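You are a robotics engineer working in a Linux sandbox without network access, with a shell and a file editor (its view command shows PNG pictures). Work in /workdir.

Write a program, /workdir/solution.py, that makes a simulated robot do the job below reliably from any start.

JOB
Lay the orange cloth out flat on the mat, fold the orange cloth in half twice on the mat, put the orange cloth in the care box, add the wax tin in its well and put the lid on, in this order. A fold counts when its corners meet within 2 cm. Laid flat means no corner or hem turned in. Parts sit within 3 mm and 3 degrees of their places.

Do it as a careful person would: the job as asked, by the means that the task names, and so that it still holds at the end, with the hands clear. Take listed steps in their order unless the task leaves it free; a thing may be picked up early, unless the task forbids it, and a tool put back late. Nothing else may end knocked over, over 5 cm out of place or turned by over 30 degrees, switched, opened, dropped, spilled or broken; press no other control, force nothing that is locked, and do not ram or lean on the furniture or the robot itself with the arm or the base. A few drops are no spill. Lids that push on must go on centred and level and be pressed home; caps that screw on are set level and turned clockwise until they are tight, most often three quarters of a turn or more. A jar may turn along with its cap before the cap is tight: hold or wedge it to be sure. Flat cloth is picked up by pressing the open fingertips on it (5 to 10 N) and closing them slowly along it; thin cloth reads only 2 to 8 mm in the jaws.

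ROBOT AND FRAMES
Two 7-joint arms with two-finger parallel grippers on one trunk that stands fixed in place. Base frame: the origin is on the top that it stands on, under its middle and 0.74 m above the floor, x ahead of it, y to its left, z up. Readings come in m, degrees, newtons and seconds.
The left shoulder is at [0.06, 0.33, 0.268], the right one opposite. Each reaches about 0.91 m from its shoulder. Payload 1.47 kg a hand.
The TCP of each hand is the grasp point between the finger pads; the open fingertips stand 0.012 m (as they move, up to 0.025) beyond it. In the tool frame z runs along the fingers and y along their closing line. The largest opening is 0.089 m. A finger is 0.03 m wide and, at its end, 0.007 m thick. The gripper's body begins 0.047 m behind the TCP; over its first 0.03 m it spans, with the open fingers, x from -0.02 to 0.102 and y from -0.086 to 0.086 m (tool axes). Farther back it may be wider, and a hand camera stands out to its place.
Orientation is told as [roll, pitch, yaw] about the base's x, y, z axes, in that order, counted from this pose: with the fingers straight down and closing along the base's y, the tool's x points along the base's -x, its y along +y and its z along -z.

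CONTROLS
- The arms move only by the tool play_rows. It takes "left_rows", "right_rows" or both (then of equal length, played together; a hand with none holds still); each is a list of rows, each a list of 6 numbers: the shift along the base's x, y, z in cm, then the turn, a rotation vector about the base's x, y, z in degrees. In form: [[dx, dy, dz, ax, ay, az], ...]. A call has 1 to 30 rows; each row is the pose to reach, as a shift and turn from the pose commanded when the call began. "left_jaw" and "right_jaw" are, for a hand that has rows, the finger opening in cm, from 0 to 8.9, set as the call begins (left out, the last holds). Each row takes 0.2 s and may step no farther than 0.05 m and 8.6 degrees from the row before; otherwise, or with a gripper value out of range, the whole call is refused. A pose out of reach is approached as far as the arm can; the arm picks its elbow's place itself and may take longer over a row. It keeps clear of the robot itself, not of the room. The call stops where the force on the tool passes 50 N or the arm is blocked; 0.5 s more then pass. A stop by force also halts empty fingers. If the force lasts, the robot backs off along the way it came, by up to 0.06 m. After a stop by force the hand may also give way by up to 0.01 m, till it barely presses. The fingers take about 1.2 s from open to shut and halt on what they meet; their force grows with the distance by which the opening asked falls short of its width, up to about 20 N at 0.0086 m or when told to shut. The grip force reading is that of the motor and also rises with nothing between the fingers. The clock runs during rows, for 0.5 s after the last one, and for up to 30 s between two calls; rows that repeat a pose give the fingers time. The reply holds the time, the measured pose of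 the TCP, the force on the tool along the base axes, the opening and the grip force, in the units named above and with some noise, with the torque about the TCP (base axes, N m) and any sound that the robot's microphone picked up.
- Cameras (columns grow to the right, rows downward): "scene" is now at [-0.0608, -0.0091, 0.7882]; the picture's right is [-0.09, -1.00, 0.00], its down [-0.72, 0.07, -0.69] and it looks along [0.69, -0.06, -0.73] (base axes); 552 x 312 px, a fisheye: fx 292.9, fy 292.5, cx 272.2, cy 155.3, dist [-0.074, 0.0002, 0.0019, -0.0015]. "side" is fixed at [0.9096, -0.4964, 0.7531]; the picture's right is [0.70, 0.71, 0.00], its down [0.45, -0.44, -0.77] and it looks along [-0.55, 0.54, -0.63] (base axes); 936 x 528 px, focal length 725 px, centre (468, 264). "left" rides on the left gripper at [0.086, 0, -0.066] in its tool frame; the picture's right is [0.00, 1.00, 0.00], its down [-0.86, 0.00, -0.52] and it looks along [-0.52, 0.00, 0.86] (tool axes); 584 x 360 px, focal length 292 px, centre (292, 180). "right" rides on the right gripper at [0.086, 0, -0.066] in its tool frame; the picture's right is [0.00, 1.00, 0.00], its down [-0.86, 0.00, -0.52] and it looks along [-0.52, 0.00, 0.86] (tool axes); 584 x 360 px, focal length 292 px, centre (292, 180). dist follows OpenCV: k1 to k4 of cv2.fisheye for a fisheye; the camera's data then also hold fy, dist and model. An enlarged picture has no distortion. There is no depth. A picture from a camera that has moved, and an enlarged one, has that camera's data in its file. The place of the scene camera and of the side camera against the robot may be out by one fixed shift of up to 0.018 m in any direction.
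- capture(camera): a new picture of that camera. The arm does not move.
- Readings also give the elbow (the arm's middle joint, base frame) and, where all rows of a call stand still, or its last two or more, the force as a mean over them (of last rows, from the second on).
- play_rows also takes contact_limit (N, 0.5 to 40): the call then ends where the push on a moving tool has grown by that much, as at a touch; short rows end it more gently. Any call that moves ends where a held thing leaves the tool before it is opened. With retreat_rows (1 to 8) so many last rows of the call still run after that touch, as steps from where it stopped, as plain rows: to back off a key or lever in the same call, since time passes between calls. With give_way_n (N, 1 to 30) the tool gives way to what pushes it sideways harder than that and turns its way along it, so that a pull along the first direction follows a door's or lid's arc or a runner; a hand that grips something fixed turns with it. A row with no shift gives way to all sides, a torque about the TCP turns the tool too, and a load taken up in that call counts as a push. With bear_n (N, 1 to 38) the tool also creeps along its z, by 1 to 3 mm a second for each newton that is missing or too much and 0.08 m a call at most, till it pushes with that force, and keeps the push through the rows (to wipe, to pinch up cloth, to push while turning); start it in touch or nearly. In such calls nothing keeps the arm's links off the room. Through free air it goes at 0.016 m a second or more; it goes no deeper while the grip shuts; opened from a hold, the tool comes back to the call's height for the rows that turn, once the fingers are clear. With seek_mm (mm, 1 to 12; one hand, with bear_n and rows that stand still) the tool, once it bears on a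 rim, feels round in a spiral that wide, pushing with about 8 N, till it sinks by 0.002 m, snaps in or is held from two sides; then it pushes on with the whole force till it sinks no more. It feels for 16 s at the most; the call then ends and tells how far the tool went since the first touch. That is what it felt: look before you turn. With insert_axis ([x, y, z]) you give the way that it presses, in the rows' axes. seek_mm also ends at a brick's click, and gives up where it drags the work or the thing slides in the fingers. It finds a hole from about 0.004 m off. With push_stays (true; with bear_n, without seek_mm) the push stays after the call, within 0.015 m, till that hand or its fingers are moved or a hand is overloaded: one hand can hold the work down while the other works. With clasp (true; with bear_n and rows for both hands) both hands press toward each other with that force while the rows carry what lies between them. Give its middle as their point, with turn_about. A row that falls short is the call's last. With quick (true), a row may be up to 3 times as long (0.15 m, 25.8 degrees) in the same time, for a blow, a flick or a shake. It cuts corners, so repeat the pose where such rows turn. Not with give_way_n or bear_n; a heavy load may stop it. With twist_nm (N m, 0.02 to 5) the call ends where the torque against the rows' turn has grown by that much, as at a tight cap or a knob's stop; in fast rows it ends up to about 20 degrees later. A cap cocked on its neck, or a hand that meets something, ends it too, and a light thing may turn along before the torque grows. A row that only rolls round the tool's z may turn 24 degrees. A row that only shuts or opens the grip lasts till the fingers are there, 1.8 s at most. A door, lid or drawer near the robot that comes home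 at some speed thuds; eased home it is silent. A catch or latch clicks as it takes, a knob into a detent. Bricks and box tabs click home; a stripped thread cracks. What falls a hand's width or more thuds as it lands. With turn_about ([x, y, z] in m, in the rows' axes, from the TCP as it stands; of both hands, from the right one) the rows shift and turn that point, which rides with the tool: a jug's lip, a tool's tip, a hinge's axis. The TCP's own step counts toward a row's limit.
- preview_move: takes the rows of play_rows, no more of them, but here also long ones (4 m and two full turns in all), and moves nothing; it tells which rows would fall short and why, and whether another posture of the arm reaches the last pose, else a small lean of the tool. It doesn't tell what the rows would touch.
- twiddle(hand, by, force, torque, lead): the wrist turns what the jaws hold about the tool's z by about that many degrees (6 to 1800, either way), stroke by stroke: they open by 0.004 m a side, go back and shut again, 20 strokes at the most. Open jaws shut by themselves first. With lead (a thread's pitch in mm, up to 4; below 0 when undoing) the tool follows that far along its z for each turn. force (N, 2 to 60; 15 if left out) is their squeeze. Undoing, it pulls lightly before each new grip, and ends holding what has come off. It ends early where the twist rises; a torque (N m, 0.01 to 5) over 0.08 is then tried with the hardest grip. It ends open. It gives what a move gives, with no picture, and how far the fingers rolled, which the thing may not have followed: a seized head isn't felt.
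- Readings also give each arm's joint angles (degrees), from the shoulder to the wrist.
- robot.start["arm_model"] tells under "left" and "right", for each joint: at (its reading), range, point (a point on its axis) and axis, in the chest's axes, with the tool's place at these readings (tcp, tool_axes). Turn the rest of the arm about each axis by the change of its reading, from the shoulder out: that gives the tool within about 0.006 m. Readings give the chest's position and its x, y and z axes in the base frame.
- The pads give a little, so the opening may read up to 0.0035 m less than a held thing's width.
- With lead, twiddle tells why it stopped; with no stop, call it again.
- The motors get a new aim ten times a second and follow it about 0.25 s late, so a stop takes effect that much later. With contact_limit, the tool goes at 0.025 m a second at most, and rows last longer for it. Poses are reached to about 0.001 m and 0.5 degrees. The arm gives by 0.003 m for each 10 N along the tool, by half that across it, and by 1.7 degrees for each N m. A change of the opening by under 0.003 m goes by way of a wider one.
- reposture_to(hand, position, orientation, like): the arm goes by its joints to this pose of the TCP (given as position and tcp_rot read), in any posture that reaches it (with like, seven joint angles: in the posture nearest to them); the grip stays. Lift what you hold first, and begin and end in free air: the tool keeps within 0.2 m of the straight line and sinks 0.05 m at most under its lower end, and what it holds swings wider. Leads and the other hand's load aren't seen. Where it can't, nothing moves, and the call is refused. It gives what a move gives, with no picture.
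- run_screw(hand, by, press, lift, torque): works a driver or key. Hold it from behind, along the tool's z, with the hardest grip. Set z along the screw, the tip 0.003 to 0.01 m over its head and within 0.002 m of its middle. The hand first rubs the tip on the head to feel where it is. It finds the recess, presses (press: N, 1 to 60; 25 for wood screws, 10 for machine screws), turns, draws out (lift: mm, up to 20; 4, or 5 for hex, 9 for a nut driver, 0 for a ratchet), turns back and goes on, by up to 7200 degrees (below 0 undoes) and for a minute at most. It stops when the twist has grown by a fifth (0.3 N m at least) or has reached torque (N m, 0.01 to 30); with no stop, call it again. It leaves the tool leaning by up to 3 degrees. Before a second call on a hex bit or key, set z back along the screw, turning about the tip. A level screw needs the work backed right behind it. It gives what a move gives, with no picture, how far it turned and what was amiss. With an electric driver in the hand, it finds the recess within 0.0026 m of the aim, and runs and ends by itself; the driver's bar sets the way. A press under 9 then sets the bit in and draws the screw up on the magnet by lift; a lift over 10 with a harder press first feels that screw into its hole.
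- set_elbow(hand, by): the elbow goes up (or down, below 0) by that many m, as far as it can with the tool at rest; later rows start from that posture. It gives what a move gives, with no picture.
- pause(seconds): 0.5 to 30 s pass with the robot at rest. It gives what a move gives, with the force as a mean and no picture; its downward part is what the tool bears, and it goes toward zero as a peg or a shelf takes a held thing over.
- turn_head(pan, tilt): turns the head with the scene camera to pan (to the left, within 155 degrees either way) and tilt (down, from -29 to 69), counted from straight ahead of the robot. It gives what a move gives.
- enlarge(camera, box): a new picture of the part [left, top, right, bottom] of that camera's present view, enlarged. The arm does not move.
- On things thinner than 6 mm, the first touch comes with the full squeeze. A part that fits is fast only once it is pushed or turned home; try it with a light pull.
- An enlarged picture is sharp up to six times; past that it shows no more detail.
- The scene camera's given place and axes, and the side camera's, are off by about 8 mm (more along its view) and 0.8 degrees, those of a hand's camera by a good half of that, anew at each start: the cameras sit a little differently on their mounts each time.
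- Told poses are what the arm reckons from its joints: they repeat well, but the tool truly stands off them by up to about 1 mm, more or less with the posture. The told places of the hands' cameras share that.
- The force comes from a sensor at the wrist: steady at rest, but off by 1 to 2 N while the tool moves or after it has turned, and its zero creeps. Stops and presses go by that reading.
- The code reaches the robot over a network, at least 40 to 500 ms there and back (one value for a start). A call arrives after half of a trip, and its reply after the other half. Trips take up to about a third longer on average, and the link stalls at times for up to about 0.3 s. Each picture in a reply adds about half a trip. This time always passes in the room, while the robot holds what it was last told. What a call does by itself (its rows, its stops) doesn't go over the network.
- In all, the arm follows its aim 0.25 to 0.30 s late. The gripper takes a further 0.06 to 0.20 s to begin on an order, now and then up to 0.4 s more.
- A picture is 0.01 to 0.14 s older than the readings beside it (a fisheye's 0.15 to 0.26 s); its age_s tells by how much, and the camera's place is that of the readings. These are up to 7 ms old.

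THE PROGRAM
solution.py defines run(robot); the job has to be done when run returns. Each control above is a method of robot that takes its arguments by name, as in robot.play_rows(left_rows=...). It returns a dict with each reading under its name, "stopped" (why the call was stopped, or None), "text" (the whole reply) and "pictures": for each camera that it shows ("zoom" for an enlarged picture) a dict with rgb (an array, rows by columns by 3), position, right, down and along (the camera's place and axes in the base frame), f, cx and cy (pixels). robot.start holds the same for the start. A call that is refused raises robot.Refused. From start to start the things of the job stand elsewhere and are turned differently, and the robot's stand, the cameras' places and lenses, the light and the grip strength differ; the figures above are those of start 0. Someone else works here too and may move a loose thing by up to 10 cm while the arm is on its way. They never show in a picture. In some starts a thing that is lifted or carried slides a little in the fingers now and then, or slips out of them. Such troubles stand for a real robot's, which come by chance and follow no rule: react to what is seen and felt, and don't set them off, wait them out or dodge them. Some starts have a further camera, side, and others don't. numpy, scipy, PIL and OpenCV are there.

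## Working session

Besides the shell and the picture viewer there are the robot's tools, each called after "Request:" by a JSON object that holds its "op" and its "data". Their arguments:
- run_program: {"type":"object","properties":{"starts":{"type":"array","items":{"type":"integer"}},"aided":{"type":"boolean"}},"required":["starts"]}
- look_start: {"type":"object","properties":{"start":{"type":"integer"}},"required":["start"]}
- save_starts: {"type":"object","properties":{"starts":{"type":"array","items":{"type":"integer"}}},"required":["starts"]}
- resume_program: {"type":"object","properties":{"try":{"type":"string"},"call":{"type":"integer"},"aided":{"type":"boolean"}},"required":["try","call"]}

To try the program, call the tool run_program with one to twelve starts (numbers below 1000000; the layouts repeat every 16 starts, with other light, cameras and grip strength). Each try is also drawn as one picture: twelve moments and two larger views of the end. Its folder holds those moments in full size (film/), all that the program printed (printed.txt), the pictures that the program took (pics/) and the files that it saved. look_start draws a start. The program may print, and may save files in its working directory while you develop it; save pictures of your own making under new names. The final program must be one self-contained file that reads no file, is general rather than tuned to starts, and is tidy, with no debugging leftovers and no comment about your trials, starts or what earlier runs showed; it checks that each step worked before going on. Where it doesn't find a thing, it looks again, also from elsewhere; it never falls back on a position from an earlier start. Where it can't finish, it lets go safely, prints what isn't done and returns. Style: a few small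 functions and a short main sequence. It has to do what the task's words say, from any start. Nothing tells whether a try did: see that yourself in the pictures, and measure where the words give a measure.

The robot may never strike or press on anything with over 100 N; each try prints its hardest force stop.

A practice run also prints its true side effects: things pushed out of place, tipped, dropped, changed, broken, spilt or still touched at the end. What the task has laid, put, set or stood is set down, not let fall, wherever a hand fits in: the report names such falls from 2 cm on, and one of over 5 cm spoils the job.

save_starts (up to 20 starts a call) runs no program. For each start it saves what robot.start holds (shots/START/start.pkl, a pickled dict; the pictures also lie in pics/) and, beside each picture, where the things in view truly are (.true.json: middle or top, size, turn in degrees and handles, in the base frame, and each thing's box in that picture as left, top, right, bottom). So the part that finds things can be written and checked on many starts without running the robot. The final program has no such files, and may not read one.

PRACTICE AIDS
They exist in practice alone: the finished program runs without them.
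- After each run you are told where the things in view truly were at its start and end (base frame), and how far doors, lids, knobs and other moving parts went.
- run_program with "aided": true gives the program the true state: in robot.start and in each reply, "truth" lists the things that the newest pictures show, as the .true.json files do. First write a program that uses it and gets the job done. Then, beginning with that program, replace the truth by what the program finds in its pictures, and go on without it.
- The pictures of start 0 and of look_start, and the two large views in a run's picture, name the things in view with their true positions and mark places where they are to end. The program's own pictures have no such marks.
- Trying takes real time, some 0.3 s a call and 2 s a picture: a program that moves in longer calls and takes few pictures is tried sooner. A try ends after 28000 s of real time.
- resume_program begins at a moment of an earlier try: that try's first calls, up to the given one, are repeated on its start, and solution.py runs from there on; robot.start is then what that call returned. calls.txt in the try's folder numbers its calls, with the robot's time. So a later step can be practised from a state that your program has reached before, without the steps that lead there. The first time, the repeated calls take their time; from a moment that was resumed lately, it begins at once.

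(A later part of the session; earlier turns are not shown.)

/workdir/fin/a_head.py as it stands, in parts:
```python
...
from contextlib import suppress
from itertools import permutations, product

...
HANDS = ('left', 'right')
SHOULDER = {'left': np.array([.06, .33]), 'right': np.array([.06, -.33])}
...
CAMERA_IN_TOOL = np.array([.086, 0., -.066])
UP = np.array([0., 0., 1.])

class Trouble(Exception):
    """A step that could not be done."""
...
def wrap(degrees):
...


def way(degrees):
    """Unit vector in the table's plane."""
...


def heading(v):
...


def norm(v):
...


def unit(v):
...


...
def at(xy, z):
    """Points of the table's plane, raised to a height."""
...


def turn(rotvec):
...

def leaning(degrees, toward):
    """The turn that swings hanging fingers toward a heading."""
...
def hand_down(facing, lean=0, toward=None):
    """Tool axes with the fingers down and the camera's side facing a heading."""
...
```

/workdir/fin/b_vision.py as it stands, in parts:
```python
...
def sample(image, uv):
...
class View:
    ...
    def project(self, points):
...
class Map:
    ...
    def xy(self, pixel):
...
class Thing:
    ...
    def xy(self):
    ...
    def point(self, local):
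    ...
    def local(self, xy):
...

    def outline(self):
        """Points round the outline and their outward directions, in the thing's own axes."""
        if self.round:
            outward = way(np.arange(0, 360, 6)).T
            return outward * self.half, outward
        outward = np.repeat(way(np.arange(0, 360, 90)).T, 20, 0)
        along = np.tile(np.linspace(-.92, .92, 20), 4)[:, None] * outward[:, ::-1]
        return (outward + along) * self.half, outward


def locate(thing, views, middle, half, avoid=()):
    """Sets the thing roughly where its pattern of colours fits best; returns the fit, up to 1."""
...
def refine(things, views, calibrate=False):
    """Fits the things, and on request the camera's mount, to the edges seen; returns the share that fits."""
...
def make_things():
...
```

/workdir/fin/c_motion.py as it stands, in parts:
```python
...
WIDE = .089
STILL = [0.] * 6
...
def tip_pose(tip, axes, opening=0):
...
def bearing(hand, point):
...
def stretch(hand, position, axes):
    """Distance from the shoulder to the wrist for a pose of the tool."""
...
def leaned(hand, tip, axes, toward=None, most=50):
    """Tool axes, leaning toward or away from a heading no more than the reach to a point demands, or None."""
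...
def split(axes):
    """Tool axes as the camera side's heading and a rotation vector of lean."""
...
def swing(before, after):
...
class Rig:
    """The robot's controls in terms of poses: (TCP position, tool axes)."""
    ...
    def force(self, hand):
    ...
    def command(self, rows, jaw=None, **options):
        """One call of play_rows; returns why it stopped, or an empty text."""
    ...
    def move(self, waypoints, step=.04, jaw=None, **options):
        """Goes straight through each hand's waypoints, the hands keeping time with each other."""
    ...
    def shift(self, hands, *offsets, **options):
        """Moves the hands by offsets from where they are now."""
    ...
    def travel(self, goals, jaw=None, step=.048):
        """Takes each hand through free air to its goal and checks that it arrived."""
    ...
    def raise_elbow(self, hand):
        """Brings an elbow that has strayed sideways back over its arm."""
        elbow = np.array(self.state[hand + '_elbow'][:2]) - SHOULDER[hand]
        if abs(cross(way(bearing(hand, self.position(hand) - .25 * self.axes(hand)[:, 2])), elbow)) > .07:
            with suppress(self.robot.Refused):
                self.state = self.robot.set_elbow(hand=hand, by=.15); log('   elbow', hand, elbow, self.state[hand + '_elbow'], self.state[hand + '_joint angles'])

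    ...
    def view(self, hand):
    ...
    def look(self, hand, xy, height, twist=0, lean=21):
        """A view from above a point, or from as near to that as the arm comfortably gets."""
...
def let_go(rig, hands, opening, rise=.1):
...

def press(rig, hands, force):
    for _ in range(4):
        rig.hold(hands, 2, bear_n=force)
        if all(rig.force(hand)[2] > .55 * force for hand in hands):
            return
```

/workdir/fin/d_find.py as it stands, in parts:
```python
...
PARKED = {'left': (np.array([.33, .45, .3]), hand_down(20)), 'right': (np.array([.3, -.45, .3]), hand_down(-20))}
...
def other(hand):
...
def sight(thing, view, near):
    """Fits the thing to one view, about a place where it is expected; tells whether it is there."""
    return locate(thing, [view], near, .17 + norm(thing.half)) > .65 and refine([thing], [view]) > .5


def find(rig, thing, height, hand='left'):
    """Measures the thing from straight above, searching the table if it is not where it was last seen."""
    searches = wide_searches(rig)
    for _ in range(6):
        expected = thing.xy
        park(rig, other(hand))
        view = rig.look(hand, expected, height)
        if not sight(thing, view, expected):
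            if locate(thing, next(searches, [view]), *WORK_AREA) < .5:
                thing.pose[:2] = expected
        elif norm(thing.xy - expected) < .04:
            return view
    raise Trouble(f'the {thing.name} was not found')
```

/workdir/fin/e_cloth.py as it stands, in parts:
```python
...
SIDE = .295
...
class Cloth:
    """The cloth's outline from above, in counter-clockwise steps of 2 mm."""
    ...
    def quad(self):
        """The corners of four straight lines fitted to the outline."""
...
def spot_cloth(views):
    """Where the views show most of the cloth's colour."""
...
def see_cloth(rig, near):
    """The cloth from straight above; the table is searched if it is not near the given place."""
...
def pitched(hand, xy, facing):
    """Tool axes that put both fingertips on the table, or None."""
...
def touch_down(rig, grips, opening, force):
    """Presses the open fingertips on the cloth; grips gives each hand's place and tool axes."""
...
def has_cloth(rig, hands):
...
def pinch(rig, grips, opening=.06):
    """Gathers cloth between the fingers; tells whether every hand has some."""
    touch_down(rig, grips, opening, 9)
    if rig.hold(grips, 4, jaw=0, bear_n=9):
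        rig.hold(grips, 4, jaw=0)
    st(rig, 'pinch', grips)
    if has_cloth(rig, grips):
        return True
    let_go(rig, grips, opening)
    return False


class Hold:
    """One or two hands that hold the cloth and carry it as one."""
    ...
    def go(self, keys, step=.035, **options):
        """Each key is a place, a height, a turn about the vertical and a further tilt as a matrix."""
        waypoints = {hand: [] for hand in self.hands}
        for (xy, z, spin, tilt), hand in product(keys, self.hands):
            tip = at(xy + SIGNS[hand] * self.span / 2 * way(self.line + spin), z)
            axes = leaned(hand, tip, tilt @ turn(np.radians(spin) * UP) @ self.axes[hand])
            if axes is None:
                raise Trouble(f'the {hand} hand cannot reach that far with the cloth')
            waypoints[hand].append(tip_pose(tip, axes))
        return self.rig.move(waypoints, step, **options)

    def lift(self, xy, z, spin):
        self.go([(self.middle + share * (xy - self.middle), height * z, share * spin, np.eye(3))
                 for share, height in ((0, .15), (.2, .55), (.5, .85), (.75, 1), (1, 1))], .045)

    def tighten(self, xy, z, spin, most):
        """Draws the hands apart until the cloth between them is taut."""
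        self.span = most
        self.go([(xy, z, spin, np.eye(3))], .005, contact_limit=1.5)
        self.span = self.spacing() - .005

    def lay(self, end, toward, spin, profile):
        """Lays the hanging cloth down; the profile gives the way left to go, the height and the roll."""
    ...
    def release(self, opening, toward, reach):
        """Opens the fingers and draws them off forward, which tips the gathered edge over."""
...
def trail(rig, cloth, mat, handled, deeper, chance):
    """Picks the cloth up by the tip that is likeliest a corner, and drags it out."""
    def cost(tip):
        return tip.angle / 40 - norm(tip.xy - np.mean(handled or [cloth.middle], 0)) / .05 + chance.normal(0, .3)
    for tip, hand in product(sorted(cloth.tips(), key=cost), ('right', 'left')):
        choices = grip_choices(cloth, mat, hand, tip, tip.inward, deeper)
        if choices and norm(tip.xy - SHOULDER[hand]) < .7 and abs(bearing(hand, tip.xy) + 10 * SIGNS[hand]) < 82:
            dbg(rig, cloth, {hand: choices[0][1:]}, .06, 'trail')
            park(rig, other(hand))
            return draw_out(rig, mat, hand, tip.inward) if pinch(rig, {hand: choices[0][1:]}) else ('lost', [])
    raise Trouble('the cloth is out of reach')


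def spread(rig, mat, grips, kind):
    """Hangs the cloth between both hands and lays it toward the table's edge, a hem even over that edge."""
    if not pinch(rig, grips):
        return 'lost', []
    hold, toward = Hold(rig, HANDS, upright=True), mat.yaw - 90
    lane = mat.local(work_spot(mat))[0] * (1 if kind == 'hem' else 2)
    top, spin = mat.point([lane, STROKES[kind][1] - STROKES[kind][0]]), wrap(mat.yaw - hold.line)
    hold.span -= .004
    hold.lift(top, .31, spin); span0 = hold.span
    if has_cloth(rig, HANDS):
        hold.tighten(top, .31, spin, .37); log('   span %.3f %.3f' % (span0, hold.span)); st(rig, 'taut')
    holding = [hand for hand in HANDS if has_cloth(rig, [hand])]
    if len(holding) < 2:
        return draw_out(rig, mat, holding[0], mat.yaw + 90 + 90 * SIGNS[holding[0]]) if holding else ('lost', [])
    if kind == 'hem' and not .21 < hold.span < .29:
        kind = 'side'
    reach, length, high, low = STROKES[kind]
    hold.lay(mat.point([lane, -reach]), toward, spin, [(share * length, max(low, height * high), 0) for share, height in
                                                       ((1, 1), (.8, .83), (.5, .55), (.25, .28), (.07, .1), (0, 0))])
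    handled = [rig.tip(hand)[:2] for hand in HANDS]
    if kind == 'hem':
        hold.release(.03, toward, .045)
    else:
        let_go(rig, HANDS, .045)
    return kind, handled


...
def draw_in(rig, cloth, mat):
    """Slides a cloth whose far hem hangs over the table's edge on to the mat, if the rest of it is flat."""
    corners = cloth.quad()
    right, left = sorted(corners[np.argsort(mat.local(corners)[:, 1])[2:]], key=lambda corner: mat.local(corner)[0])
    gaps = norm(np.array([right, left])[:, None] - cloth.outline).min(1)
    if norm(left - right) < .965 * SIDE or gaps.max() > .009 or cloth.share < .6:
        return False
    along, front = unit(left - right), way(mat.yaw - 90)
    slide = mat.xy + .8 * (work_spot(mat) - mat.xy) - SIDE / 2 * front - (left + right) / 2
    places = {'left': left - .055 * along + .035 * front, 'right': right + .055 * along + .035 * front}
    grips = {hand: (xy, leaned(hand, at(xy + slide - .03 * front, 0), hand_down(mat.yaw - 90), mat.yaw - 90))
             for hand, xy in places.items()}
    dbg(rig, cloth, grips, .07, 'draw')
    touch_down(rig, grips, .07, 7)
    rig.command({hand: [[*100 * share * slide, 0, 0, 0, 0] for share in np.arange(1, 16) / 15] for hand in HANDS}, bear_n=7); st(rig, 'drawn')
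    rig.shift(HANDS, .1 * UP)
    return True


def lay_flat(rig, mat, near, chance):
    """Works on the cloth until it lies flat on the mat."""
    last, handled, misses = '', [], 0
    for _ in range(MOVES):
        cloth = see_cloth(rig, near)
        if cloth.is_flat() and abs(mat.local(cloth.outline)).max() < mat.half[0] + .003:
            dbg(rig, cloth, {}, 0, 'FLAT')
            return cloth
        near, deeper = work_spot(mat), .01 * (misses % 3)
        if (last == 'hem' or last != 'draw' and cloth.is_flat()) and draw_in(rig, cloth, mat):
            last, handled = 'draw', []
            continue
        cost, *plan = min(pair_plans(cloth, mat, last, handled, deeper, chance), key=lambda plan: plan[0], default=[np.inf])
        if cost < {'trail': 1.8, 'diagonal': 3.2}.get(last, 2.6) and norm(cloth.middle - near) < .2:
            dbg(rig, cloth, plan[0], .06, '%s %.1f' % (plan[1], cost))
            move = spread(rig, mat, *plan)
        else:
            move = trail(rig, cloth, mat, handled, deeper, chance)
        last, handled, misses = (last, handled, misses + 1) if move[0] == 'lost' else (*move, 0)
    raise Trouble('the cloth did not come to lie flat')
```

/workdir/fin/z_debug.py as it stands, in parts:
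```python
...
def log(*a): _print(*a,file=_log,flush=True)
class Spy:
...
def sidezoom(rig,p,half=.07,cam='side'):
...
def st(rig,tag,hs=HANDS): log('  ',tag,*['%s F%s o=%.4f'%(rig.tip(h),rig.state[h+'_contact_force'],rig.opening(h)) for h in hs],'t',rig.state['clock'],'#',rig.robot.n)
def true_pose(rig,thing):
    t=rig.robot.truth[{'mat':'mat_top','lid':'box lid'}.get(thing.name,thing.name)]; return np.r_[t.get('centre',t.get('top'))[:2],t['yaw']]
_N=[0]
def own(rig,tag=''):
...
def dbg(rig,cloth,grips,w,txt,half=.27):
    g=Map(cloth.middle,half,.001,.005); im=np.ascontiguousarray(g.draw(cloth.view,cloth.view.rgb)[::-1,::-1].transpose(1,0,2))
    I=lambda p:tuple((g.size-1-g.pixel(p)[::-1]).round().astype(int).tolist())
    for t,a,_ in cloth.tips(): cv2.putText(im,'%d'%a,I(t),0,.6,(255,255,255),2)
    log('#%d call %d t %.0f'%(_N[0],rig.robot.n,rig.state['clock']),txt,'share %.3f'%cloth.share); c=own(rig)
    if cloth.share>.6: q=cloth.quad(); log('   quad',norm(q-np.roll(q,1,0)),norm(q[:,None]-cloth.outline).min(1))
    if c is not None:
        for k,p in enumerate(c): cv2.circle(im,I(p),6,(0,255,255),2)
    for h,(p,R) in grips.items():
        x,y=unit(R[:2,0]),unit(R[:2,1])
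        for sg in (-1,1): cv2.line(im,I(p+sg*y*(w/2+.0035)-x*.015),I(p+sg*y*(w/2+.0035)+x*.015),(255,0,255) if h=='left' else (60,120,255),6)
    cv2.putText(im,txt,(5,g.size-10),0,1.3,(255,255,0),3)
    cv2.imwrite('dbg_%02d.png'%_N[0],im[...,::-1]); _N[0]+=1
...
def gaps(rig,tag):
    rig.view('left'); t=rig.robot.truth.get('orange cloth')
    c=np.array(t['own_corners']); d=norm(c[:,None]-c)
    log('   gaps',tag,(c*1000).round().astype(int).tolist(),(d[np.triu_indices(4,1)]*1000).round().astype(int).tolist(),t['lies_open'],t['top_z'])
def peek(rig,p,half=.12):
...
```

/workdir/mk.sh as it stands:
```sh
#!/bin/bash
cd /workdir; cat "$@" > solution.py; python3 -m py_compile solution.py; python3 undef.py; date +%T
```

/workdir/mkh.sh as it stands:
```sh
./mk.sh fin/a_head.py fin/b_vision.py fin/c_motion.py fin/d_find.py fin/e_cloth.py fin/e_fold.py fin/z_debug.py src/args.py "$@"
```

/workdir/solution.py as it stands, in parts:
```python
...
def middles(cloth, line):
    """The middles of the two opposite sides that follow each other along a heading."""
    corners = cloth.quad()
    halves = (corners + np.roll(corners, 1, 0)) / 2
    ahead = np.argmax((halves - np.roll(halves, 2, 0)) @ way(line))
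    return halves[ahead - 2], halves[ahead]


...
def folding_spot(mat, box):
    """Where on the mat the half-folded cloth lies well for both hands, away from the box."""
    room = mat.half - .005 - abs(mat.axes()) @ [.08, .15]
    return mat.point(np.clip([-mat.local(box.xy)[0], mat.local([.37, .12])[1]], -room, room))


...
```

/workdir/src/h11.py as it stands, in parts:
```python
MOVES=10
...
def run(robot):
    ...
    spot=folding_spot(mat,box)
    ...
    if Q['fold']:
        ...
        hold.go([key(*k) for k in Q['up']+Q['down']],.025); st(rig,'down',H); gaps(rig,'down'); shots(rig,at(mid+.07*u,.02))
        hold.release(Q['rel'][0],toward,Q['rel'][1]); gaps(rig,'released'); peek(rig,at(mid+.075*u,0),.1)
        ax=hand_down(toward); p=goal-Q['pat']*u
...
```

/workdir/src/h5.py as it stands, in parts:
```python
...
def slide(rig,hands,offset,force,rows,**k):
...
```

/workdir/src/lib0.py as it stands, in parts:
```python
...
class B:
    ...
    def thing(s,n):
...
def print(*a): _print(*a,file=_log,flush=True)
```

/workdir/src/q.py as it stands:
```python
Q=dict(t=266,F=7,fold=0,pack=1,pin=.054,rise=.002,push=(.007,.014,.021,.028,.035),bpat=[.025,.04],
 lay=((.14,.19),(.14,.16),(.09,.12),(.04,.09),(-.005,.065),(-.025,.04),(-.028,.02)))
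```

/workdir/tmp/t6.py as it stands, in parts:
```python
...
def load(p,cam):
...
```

View /workdir/tmp/m.png

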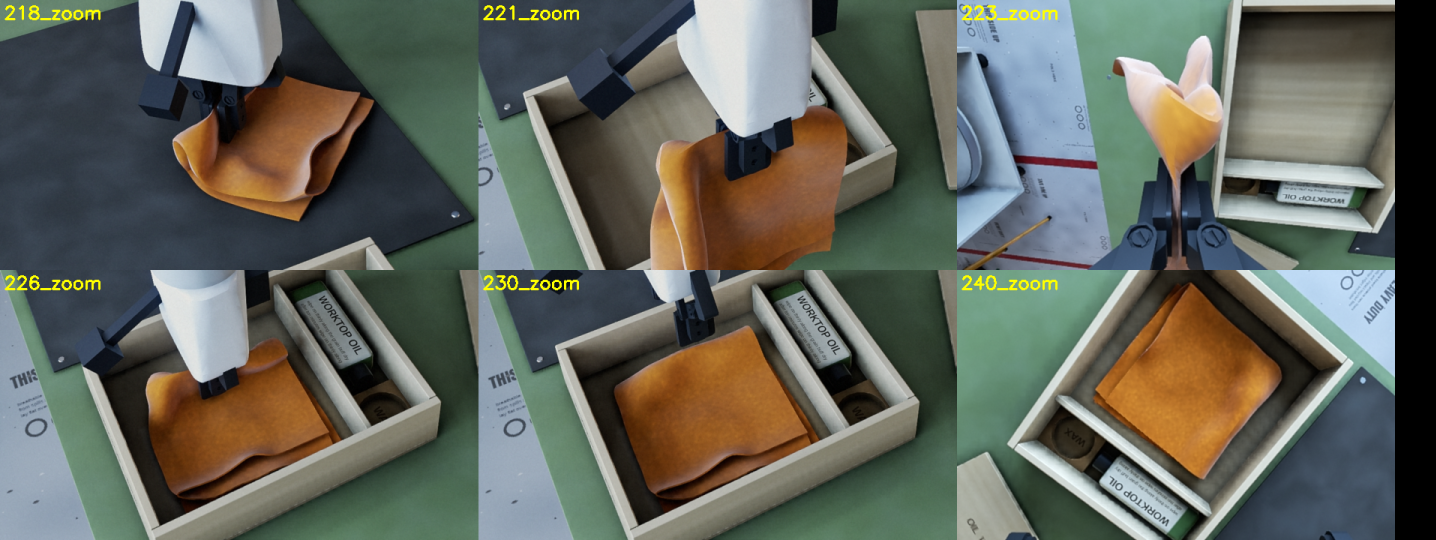

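```bash
cd /workdir; mkdir -p old; cp -r fin old/fin_1515; python3 - <<'EOF'
import re
def sub(path,pairs):
    s=open(path).read()
    for a,b in pairs:
        assert s.count(a)==1,(path,a,s.count(a))
        s=s.replace(a,b)
    open(path,'w').write(s)
sub('fin/a_head.py',[("UP = np.array([0., 0., 1.])","UP, LEVEL = np.array([0., 0., 1.]), np.eye(3)")])
sub('fin/c_motion.py',[("; log('   elbow', hand, elbow, self.state[hand + '_elbow'], self.state[hand + '_joint angles'])",""),
("def press(rig, hands, force):",'''def slide(rig, hands, offset, force, rows=3, jaw=None):
    """Moves the fingertips along the surface that they press on."""
    path = [[*100 * offset * (k + 1) / rows, 0, 0, 0, 0] for k in range(rows)]
    return rig.command({hand: path for hand in hands}, jaw, bear_n=force)


def press(rig, hands, force):''')])
sub('fin/e_cloth.py',[
("    st(rig, 'pinch', grips)\n","    st(rig, 'pinch', grips) #D\n"),
("        return self.rig.move(waypoints, step, **options)\n","""        stop = self.rig.move(waypoints, step, **options)
        if stop and 'left the tool' not in stop and not options:
            raise Trouble(f'the cloth could not be carried: {stop}')
"""),
("share * spin, np.eye(3))","share * spin, LEVEL)"),("[(xy, z, spin, np.eye(3))]","[(xy, z, spin, LEVEL)]"),
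("            dbg(rig, cloth, {hand: choices[0][1:]}, .06, 'trail')\n","            dbg(rig, cloth, {hand: choices[0][1:]}, .06, 'trail') #D\n"),
("    hold.lift(top, .31, spin); span0 = hold.span\n","    hold.lift(top, .31, spin)\n    span0 = hold.span #D\n"),
("        hold.tighten(top, .31, spin, .37); log('   span %.3f %.3f' % (span0, hold.span)); st(rig, 'taut')\n","        hold.tighten(top, .31, spin, .37)\n        log('   span %.3f %.3f' % (span0, hold.span)); st(rig, 'taut'); hung(rig) #D\n"),
("    dbg(rig, cloth, grips, .07, 'draw')\n","    dbg(rig, cloth, grips, .07, 'draw') #D\n"),
("    rig.command({hand: [[*100 * share * slide, 0, 0, 0, 0] for share in np.arange(1, 16) / 15] for hand in HANDS}, bear_n=7); st(rig, 'drawn')\n","    slide(rig, HANDS, offset, 7, 15)\n"),
("    slide = mat.xy + .8","    offset = mat.xy + .8"),("at(xy + slide - .03 * front, 0)","at(xy + offset - .03 * front, 0)"),
("def lay_flat(rig, mat, near, chance):","def lay_flat(rig, mat, near, chance, moves):"),("    for _ in range(MOVES):","    for _ in moves:"),
("            dbg(rig, cloth, {}, 0, 'FLAT')\n","            dbg(rig, cloth, {}, 0, 'FLAT') #D\n"),
("            dbg(rig, cloth, plan[0], .06, '%s %.1f' % (plan[1], cost))\n","            dbg(rig, cloth, plan[0], .06, '%s %.1f' % (plan[1], cost)) #D\n"),
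])
sub('fin/b_vision.py',[("    def outline(self):",'''    def distance(self, xy):
        """How far a point lies outside the thing."""
        return norm(np.maximum(abs(self.local(xy)) - self.half, 0))

    def outline(self):''')])
sub('fin/d_find.py',[("    return locate(thing, [view], near, .17 + norm(thing.half)) > .65 and refine([thing], [view]) > .5\n",
"""    yaw, fit = thing.yaw, locate(thing, [view], near, .17 + norm(thing.half))
    thing.pose[2] = yaw + (thing.yaw - yaw + 90) % 180 - 90
    log('   sight', thing.name, '%.2f' % fit, thing.pose) #D
    return fit > .6 and refine([thing], [view]) > .4
"""),
("        elif norm(thing.xy - expected) < .04:\n","        elif norm(thing.xy - expected) < .04:\n            log('   found', thing.name, thing.pose - true_pose(rig, thing)) #D\n")])
EOF
cat > fin/e_fold.py <<'EOF'
# ---------------------------------------------------------------- folding and packing the cloth

BAY, BOX_FLOOR = np.array([0, -.029]), .005
SCOOP = .054


def middles(cloth, line):
    """The middles of the two opposite sides that follow each other along a heading."""
    corners = cloth.quad()
    halves = (corners + np.roll(corners, 1, 0)) / 2
    ahead = np.argmax((halves - np.roll(halves, 2, 0)) @ way(line))
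    return halves[ahead - 2], halves[ahead]


def see_folded(rig, near, long_side):
    """The cloth from above, checked to be a neat rectangle half as wide as when open."""
    cloth = see_cloth(rig, near)
    dbg(rig, cloth, {}, 0, 'FOLDED', .2); gaps(rig, 'FOLD%d' % (1 if long_side > .2 else 2)) #D
    corners = cloth.quad()
    excess = np.sort(norm(corners - np.roll(corners, 1, 0))) - np.repeat([SIDE / 2, long_side], 2)
    if excess.min() < -.014 or excess.max() > .016 or norm(corners[:, None] - cloth.outline).min(1).max() > .02:
        raise Trouble('a fold did not come out neatly')
    return cloth


def folding_spot(mat, box):
    """Where on the mat the half-folded cloth lies well for both hands, away from the box."""
    room = mat.half - .005 - abs(mat.axes()) @ [.08, .15]
    return mat.point(np.clip([-mat.local(box.xy)[0], mat.local([.37, .12])[1]], -room, room))


def fold_once(rig, cloth, mat, spot):
    """Lifts the cloth by its middle line, so that the halves hang together, and lays it down forward."""
    right, left = middles(cloth, mat.yaw)
    line = heading(left - right)
    places = {'left': left - .016 * way(line), 'right': right + .016 * way(line)}
    if not pinch(rig, {hand: (xy, pitched(hand, xy, line)) for hand, xy in places.items()}):
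        raise Trouble('the cloth was not caught for the first fold')
    hold = Hold(rig, HANDS)
    top, spin = spot - [.14, 0], wrap(90 - hold.line)
    hold.go([(hold.middle, .06, 0, LEVEL), (hold.middle, .16, 0, LEVEL), (top, .17, spin, LEVEL)], .03)
    if has_cloth(rig, HANDS):
        hold.tighten(top, .17, spin, hold.span + .02)
        hold.span += .004
    st(rig, 'hang') #D
    hold.lay(spot + [.06, 0], 0, spin, ((.195, .135, -5), (.13, .1, -15), (.06, .05, -25), (0, .016, -30)))
    hold.release(.02, 0, .035)
    return see_folded(rig, spot, SIDE)


def scoop(rig, edge, inward, steps, rise, lead):
    """One finger pins the cloth while the other pushes its edge into an arch, so that every layer is gripped."""
    opening, along = SCOOP + .004, way(inward)
    axes = leaning(1.8, inward) @ hand_down(inward - 90)
    touch_down(rig, {'left': (edge + (SCOOP - opening / 2) * along, axes)}, opening, 7)
    for step in steps:
        opening -= step
        slide(rig, ['left'], step / 2 * along, 7, jaw=opening)
    position, axes = rig.pose('left')
    for narrower, up in ((opening - .009, .8 * rise), (min(.014, opening - .012), .2 * rise), (0, 0)):
        position, opening = position + at(lead * (opening - narrower) / 2 * along, up), narrower
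        if rig.move({'left': [(position, axes)] * 2}, .006, jaw=opening):
            rig.move({'left': [(position, axes)] * 2}, .006, jaw=opening)
    st(rig, 'scooped', ['left']); gaps(rig, 'scooped') #D
    if not has_cloth(rig, ['left']):
        raise Trouble('the edge of the cloth was not caught')
    return Hold(rig, ['left'], upright=True)


def smooth(rig, xy, toward, facing, opening, height):
    """Strokes the top layer flat toward its hem."""
    axes, ahead = hand_down(facing), way(toward)
    path = [tip_pose(at(xy - back * ahead, z), axes, opening) for back, z in ((.04, height), (.035, .026), (0, .016))]
    rig.travel({'left': path[0]}, opening)
    rig.move({'left': path[1:]}, .02)
    press(rig, ['left'], 4)
    slide(rig, ['left'], .006 * ahead, 3)
    rig.shift(['left'], height * UP)


def fold_again(rig, cloth):
    """Carries one end of the half-folded cloth over to the other."""
    start, goal = middles(cloth, 90)
    toward, middle = heading(goal - start), (start + goal) / 2
    hold = scoop(rig, start, toward, (.006, .005, .006, .006), .01, 1.4)
    arc = ((-.085, .035, 0), (-.047, .075, 0), (0, .09, -10), (.047, .075, -20), (.08, .04, -30), (.103, .02, -35))
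    hold.go([(middle + ahead * way(toward) + .03 * max(ahead, 0) * way(toward + 90), z, 0, leaning(roll, toward))
             for ahead, z, roll in arc], .025)
    hold.release(.035, toward, .04)
    gaps(rig, 'released') #D
    smooth(rig, goal - .035 * way(toward), toward, toward, WIDE, .06)
    return see_folded(rig, (middle + goal) / 2, SIDE / 2)


def pack(rig, cloth, box):
    """Takes the cloth by its last fold and trails it in over the box's rim, which keeps the layers taut."""
    find(rig, box, .38)
    start, goal = middles(cloth, 90)
    inward, bay, along = heading(goal - start), box.point(BAY), way(box.yaw)
    hold, spin = scoop(rig, start, inward, (.007,) * 5, .0025, 1), wrap(box.yaw - inward)
    hold.go([(hold.middle + ahead * way(inward), z, 0, LEVEL) for ahead, z in ((.01, .04), (.04, .1), (.06, .19))]
            + [(bay + .14 * along, .19, spin, LEVEL)], .035)
    st(rig, 'hang', ['left']); gaps(rig, 'hang') #D
    if not has_cloth(rig, ['left']):
        raise Trouble('the cloth slipped out')
    hold.lay(bay - .028 * along, box.yaw + 180, spin,
             ((.168, .16, 0), (.118, .12, 0), (.068, .09, 0), (.023, .065, 0), (.003, .04, 0), (0, .02, 0)))
    let_go(rig, ['left'], .05)
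    gaps(rig, 'laid') #D
    smooth(rig, box.point(BAY + [.03, .02]), box.yaw, box.yaw - 90, .03, .09)
    packed = Cloth(rig.look('left', bay, .4), bay, .015, .2)
    dbg(rig, packed, {}, 0, 'PACKED', .2); gaps(rig, 'PACKED'); log('   bay', abs(box.local(packed.outline) - BAY).max(0)) #D


EOF
cat > fin/f_parts.py <<'EOF'
# ---------------------------------------------------------------- tin and lid

WELL = np.array([.0673, .0963])
TIN_WIDTH, TIN_GRIP, TIN_ROLL = .046, .01, 20
KNOB_TOP, KNOB_WIDTH, PLUG_DEPTH = .039, .03, .006


def in_reach(hand, pose):
    return (.175 < stretch(hand, *pose) < .62
            and abs(wrap(split(pose[1])[0] - bearing(hand, pose[0]))) < 140)


def is_clear(rig, hand, pose):
    """Whether the arm gets down to a pose without meeting the robot itself."""
    rotation = np.degrees(swing(rig.axes(hand), pose[1]))
    rows = [[*100 * (pose[0] + rise * UP - rig.position(hand)), *rotation] for rise in (.12, 0)]
    return 'every row is in reach' in rig.robot.preview_move(**{hand + '_rows': np.round(rows, 2).tolist()})['text']


def grasps(hand, tip, width, pitches):
    """Poses of the tool that close level on an upright round thing, the plainest first."""
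    for pitch, twist in product(pitches, (0, -30, 30, -60, 60, -90, 90)):
        pose = tip_pose(tip, hand_down(bearing(hand, tip) + twist, pitch), width)
        if in_reach(hand, pose):
            yield pose


def pitches(most):
    return sorted(range(-most, most + 1, 5), key=abs)


def holds(rig, hand, width):
    return -.007 < rig.opening(hand) - width < .004


def take(rig, hand, thing, pose, width):
    """Grips the thing at a pose, after a last look at a small one."""
    rig.travel({hand: (pose[0] + .1 * UP, pose[1])}, WIDE)
    if thing.round:
        seen = thing.xy
        if not sight(thing, rig.view(hand), seen) or norm(thing.xy - seen) > .015:
            raise Trouble(f'the {thing.name} has been moved')
        log('   last look', thing.xy - seen, thing.pose - true_pose(rig, thing)) #D
        pose = pose[0] + at(thing.xy - seen, 0), pose[1]
    blocked = (rig.move({hand: [(pose[0] + .035 * UP, pose[1])]}, .03, jaw=width + .03)
               or rig.move({hand: [pose]}, .01, contact_limit=8))
    if not blocked:
        rig.hold([hand], 2, jaw=width + .004)
        rig.hold([hand], 4, jaw=0)
    st(rig, 'took', [hand]); truth(rig, thing) #D
    if blocked or not holds(rig, hand, width):
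        raise Trouble(f'the {thing.name} was not caught')


def carry(rig, hand, thing, goal, obstacles):
    """Takes a held thing to above a pose, keeping it as low as the things on the way allow."""
    level, width, arc = rig.position(hand)[2] + .015, rig.opening(hand), rig.arc(hand, *goal)

    def raised(position, axes):
        need = max(other.top - max(other.distance(position) - norm(thing.half) - .03, 0) / 2 for other in obstacles)
        return at(position, level + max(need, 0)), axes
    stop = rig.move({hand: [raised(*arc(share)) for share in np.linspace(0, 1, 12)]}, .035)
    st(rig, 'carried', [hand]); truth(rig, thing) #D
    if stop or abs(rig.opening(hand) - width) > .004:
        raise Trouble(f'the {thing.name} did not stay in the hand')


def set_down(rig, hand, pose):
    """Lowers a held thing to a pose, the last part by feel; returns how far above that it stopped."""
    rig.move({hand: [(pose[0] + .018 * UP, pose[1])]}, .02)
    rig.move({hand: [pose]}, .004, contact_limit=4)
    return rig.position(hand)[2] - pose[0][2]


def put_on_mat(rig, hand, thing, pose, mat, obstacles):
    """Stands a thing, which was gripped at a pose, on the mat, to be taken afresh."""
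    spot = mat.xy + .06 * unit(SHOULDER['right'] - mat.xy)
    spin = turn(np.radians(bearing(hand, spot) - bearing(hand, thing.xy)) * UP)
    goal = at(spot, -.012 * thing.round) + spin @ (pose[0] - at(thing.xy, 0)), spin @ pose[1]
    carry(rig, hand, thing, goal, obstacles)
    set_down(rig, hand, goal)
    let_go(rig, [hand], .07)
    thing.pose[:2] = spot


def rub_home(rig, home, force):
    """Presses on a part and rubs it round in growing circles until the fingertips are down at a height."""
    for radius in (0, .002, .0035, .006):
        if radius:
            circle = [[*100 * radius * way(side), 0, 0, 0, 0] for side in range(0, 361, 30)]
            rig.command({'left': circle + [STILL]}, bear_n=force)
        press(rig, ['left'], force)
        log('   rub', radius, '%.4f' % (rig.tip('left')[2] - home), rig.force('left')) #D
        if rig.tip('left')[2] < home + .002:
            return rig.tip('left')[2] > home - .003
    return False


def well_pose(box, pitch):
    """The pose that holds the tin in its well, rolled so that the outer finger clears the box's wall."""
    roll = leaning(TIN_ROLL, box.yaw)
    foot = at(box.point(WELL - [.0014, 0]), BOX_FLOOR + .002 + TIN_WIDTH / 2 * np.sin(np.radians(TIN_ROLL)))
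    return tip_pose(foot + roll @ UP * (.032 - TIN_GRIP), roll @ hand_down(box.yaw - 90, pitch), TIN_WIDTH)


def fetch_tin(rig, hand, tin, box, lid, mat):
    """Takes the tin to its well, or to the mat if no grip serves for the well; tells whether it is at the well."""
    raised = min(box.distance(tin.xy), lid.distance(tin.xy)) == 0
    tip = at(tin.xy, tin.top - TIN_GRIP + mat.top * (mat.distance(tin.xy) == 0) + .01 * raised)
    direct = ((pose, well_pose(box, pitch)) for pitch in pitches(25) if in_reach('left', well_pose(box, pitch))
              for pose in grasps(hand, tip, TIN_WIDTH, [pitch]) if hand == 'left' and not raised)
    relayed = ((pose, None) for pose in grasps(hand, tip - .006 * UP, TIN_WIDTH, pitches(45)))
    pose, goal = next((plan for plan in chain(direct, relayed) if is_clear(rig, hand, plan[0])), (None, None))
    if pose is None:
        raise Trouble('the wax tin is out of reach')
    log('   tin plan', hand, split(pose[1]), goal is not None) #D
    take(rig, hand, tin, pose, TIN_WIDTH)
    if goal is None:
        put_on_mat(rig, hand, tin, pose, mat, [box, lid])
        return False
    carry(rig, hand, tin, goal, [box, lid])
    short = set_down(rig, hand, goal)
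    st(rig, 'tin down %.4f' % short, ['left']); truth(rig, tin, box); sidezoom(rig, goal[0], .06) #D
    rig.hold([hand], 3, jaw=TIN_WIDTH + .005)
    truth(rig, tin, box) #D
    rig.shift([hand], -.03 * goal[1][:, 2], .07 * UP - .03 * goal[1][:, 2], step=.02)
    tin.pose[:2] = box.point(WELL)
    return True


def put_tin(rig, tin, box, lid, mat):
    """Stands the tin in its well and presses it home."""
    find(rig, box, .38)
    for _ in range(3):
        hand = 'left' if tin.xy[1] > .02 else 'right'
        find(rig, tin, .3, hand)
        if norm(tin.xy - box.point(WELL)) < .02 or fetch_tin(rig, hand, tin, box, lid, mat):
            break
    top = at(tin.xy, BOX_FLOOR + tin.top)
    axes = leaned('left', top, hand_down(box.yaw - 90))
    rig.travel({'left': tip_pose(top + .06 * UP, axes)}, 0)
    rig.hold(['left'], 2)
    set_down(rig, 'left', tip_pose(top, axes))
    seated = rub_home(rig, top[2], 5)
    rig.shift(['left'], .1 * UP)
    truth(rig, tin, box) #D
    if not seated:
        raise Trouble('the wax tin does not sit in its well')


def read_lid(lid, view):
    """Turns the lid's frame so that its large lettering is at the front, like the box's."""
    x, y = np.meshgrid(np.arange(-.07, .07, .001), np.arange(.055, .1, .001))
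    grey = view.rgb.mean(2).astype(np.float32)
    ink = [sample(cv2.blur(grey, (9, 9)) - grey, view.project(at(lid.point(np.dstack([x, side * y])), lid.top))).std()
           for side in (-1, 1)]
    lid.pose[2] += 180 * (ink[1] > ink[0])


def lid_plans(lid, box, tip):
    """Grips on the knob from which the lid can be turned and set on the box, as (cost, grip, goal)."""
    spin = turn(np.radians(box.yaw - lid.yaw) * UP)
    for pitch, twist in product(pitches(30), range(-135, 136, 15)):
        pose = tip_pose(tip, hand_down(bearing('left', tip) + twist, pitch), KNOB_WIDTH)
        goal = at(box.xy, box.top - PLUG_DEPTH) + spin @ (pose[0] - at(lid.xy, 0)), spin @ pose[1]
        if in_reach('left', pose) and in_reach('left', goal):
            yield abs(pitch) + .05 * max(abs(twist), abs(wrap(split(goal[1])[0] - bearing('left', box.xy)))), pose, goal


def put_lid(rig, lid, box, mat):
    """Sets the lid on the box and presses it home; if it does not go in, it is laid on the mat."""
    find(rig, box, .38)
    read_lid(lid, find(rig, lid, .42))
    tip = at(lid.xy, KNOB_TOP - .02)
    _, pose, goal = min(lid_plans(lid, box, tip), key=lambda plan: plan[0], default=(0, None, None))
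    if pose is None:
        raise Trouble('the lid is out of reach')
    log('   lid plan', split(pose[1]), split(goal[1]), lid.pose - true_pose(rig, lid), box.pose - true_pose(rig, box)) #D
    take(rig, 'left', lid, pose, KNOB_WIDTH)
    carry(rig, 'left', lid, goal, [box])
    short = set_down(rig, 'left', goal)
    st(rig, 'lid down %.4f' % short, ['left']); truth(rig, lid, box); sidezoom(rig, goal[0], .13) #D
    if not rub_home(rig, tip[2] + box.top - PLUG_DEPTH, 6):
        put_on_mat(rig, 'left', lid, pose, mat, [box])
        raise Trouble('the lid did not go on')
    let_go(rig, ['left'], .06)
    truth(rig, lid, box) #D


EOF
cat > fin/g_main.py <<'EOF'
# ---------------------------------------------------------------- the job

def make_safe(rig):
    """Sets down whatever the hands hold, lets go and takes them out of the way."""
    with suppress(Trouble, rig.robot.Refused):
        for hand in HANDS:
            if rig.opening(hand) > .001 and rig.state[hand + '_gripper_force'] > 4:
                rig.shift([hand], min(0, .02 - rig.tip(hand)[2]) * UP, step=.02, contact_limit=4)
                rig.hold([hand], 3, jaw=min(rig.opening(hand) + .025, WIDE))
        rig.move({hand: [(at(rig.position(hand), max(rig.position(hand)[2], .2)), rig.axes(hand))] for hand in HANDS})
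        rig.travel(PARKED, WIDE)


def persist(rig, tries, step, *things):
    """Does a step, and begins it afresh as often as allowed when it goes wrong."""
    for left in reversed(range(tries)):
        try:
            return step(rig, *things)
        except (Trouble, rig.robot.Refused) as trouble:
            log('TROUBLE', step.__name__, rig.state['clock'], trouble) #D
            make_safe(rig)
            if not left:
                raise Trouble(str(trouble)) from trouble


def stow_cloth(rig, mat, box, near, chance, moves):
    """Lays the cloth flat, folds it twice and packs it."""
    flat = lay_flat(rig, mat, near, chance, moves)
    half = fold_once(rig, flat, mat, folding_spot(mat, box))
    pack(rig, fold_again(rig, half), box)


def run(robot):
    robot = Spy(robot) #D
    rig, (mat, box, lid, tin) = Rig(robot), make_things()
    to_do = ['cloth laid flat, folded and packed', 'wax tin in its well', 'lid on']
    try:
        near = spot_cloth(persist(rig, 2, survey, mat, [box, lid, tin]))
        log('mat', mat.pose.tolist(), rig.cameras['left'].mount.tolist(), rig.cameras['left'].greens[0].tolist(), 'box', box.pose.tolist(), 'lid', lid.pose.tolist(), 'tin', tin.pose.tolist()) #D
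        steps = ((10, stow_cloth, mat, box, near, np.random.default_rng(0), iter(range(MOVES))),
                 (8, put_tin, tin, box, lid, mat), (6, put_lid, lid, box, mat))
        for step in steps:
            try: persist(rig, *step); log('DONE', step[1].__name__, rig.state['clock']) #D
            except Trouble as e: log('FAILED', step[1].__name__, e) #D
            continue #D
            persist(rig, *step)
            to_do.pop(0)
        make_safe(rig)
    except Trouble as trouble:
        print(f'Stopped, because {trouble}. Not done: {"; ".join(to_do)}.')
EOF
sed -i 's/from itertools import permutations, product/from itertools import chain, permutations, product/' fin/a_head.py
cat >> fin/z_debug.py <<'EOF'
def truth(rig,thing,box=None):
    rig.view('left'); T=rig.robot.truth; t=T.get({'lid':'box lid'}.get(thing.name,thing.name))
    if not t: return
    txt=''
    if box is not None and 'care box' in T:
        b=T['care box']; txt='in box %s yaw %.1f'%(np.array([way(b['yaw']),way(b['yaw']+90)])@(np.array(t['centre'][:2])-b['centre'][:2])-(WELL if thing.round else 0),wrap(t['yaw']-b['yaw']))
    log('      true',{k:v for k,v in t.items() if k not in('box','name','handles')},txt)
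def hung(rig): rig.view('left'); own(rig,'hung')
EOF
python3 - <<'EOF'
s=open('/workdir/fin/z_debug.py').read()
s=s.replace("if cloth.share>.6: q=","if cloth.share>.2: q=")
s=s.replace("    t=rig.robot.truth[{'mat':'mat_top','lid':'box lid'}.get(thing.name,thing.name)]; return","    t=rig.robot.truth.get({'mat':'mat_top','lid':'box lid'}.get(thing.name,thing.name))\n    if not t: return np.zeros(3)\n    return")
s=s.replace("    rig.view('left'); t=rig.robot.truth.get('orange cloth')\n","    rig.view('left'); t=rig.robot.truth.get('orange cloth')\n    if not t: return\n")
open('/workdir/fin/z_debug.py','w').write(s)
EOF
echo "MOVES=22" > src/q.py
cat > mkd.sh <<'EOF'
./mk.sh fin/a_head.py fin/b_vision.py fin/c_motion.py fin/d_find.py fin/e_cloth.py fin/e_fold.py fin/f_parts.py fin/g_main.py fin/z_debug.py src/q.py "$@"
EOF
chmod +x mkd.sh; ./mkd.sh; grep -h "took\|lid held\|tin down" runs/026*/log.txt | head -5; grep -h -o "_gripper_force[^,]*" runs/052*/printed.txt | head -2; python3 -c "
import json;print(json.load(open('/workdir/start0/pics/000_side.true.json')))" 2>/dev/null | head -c 1500; ls shots/0/pics | head; nproc
```

```text
15:19:21
000_left.json
000_left.png
000_left.true.json
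000_right.json
000_right.png
000_right.true.json
000_scene.json
000_scene.png
000_scene.true.json
000_side.json
2
```

```bash
cd /workdir; python3 - <<'EOF'
s=open('fin/g_main.py').read()
s=s.replace("            except Trouble as e: log('FAILED', step[1].__name__, e) #D\n","            except Exception as e: import traceback; log('FAILED', step[1].__name__, traceback.format_exc()[-900:]); make_safe(rig) #D\n")
open('fin/g_main.py','w').write(s)
EOF
echo "MOVES=16" > src/q.py; ./mkd.sh
```

```text
15:19:40
```

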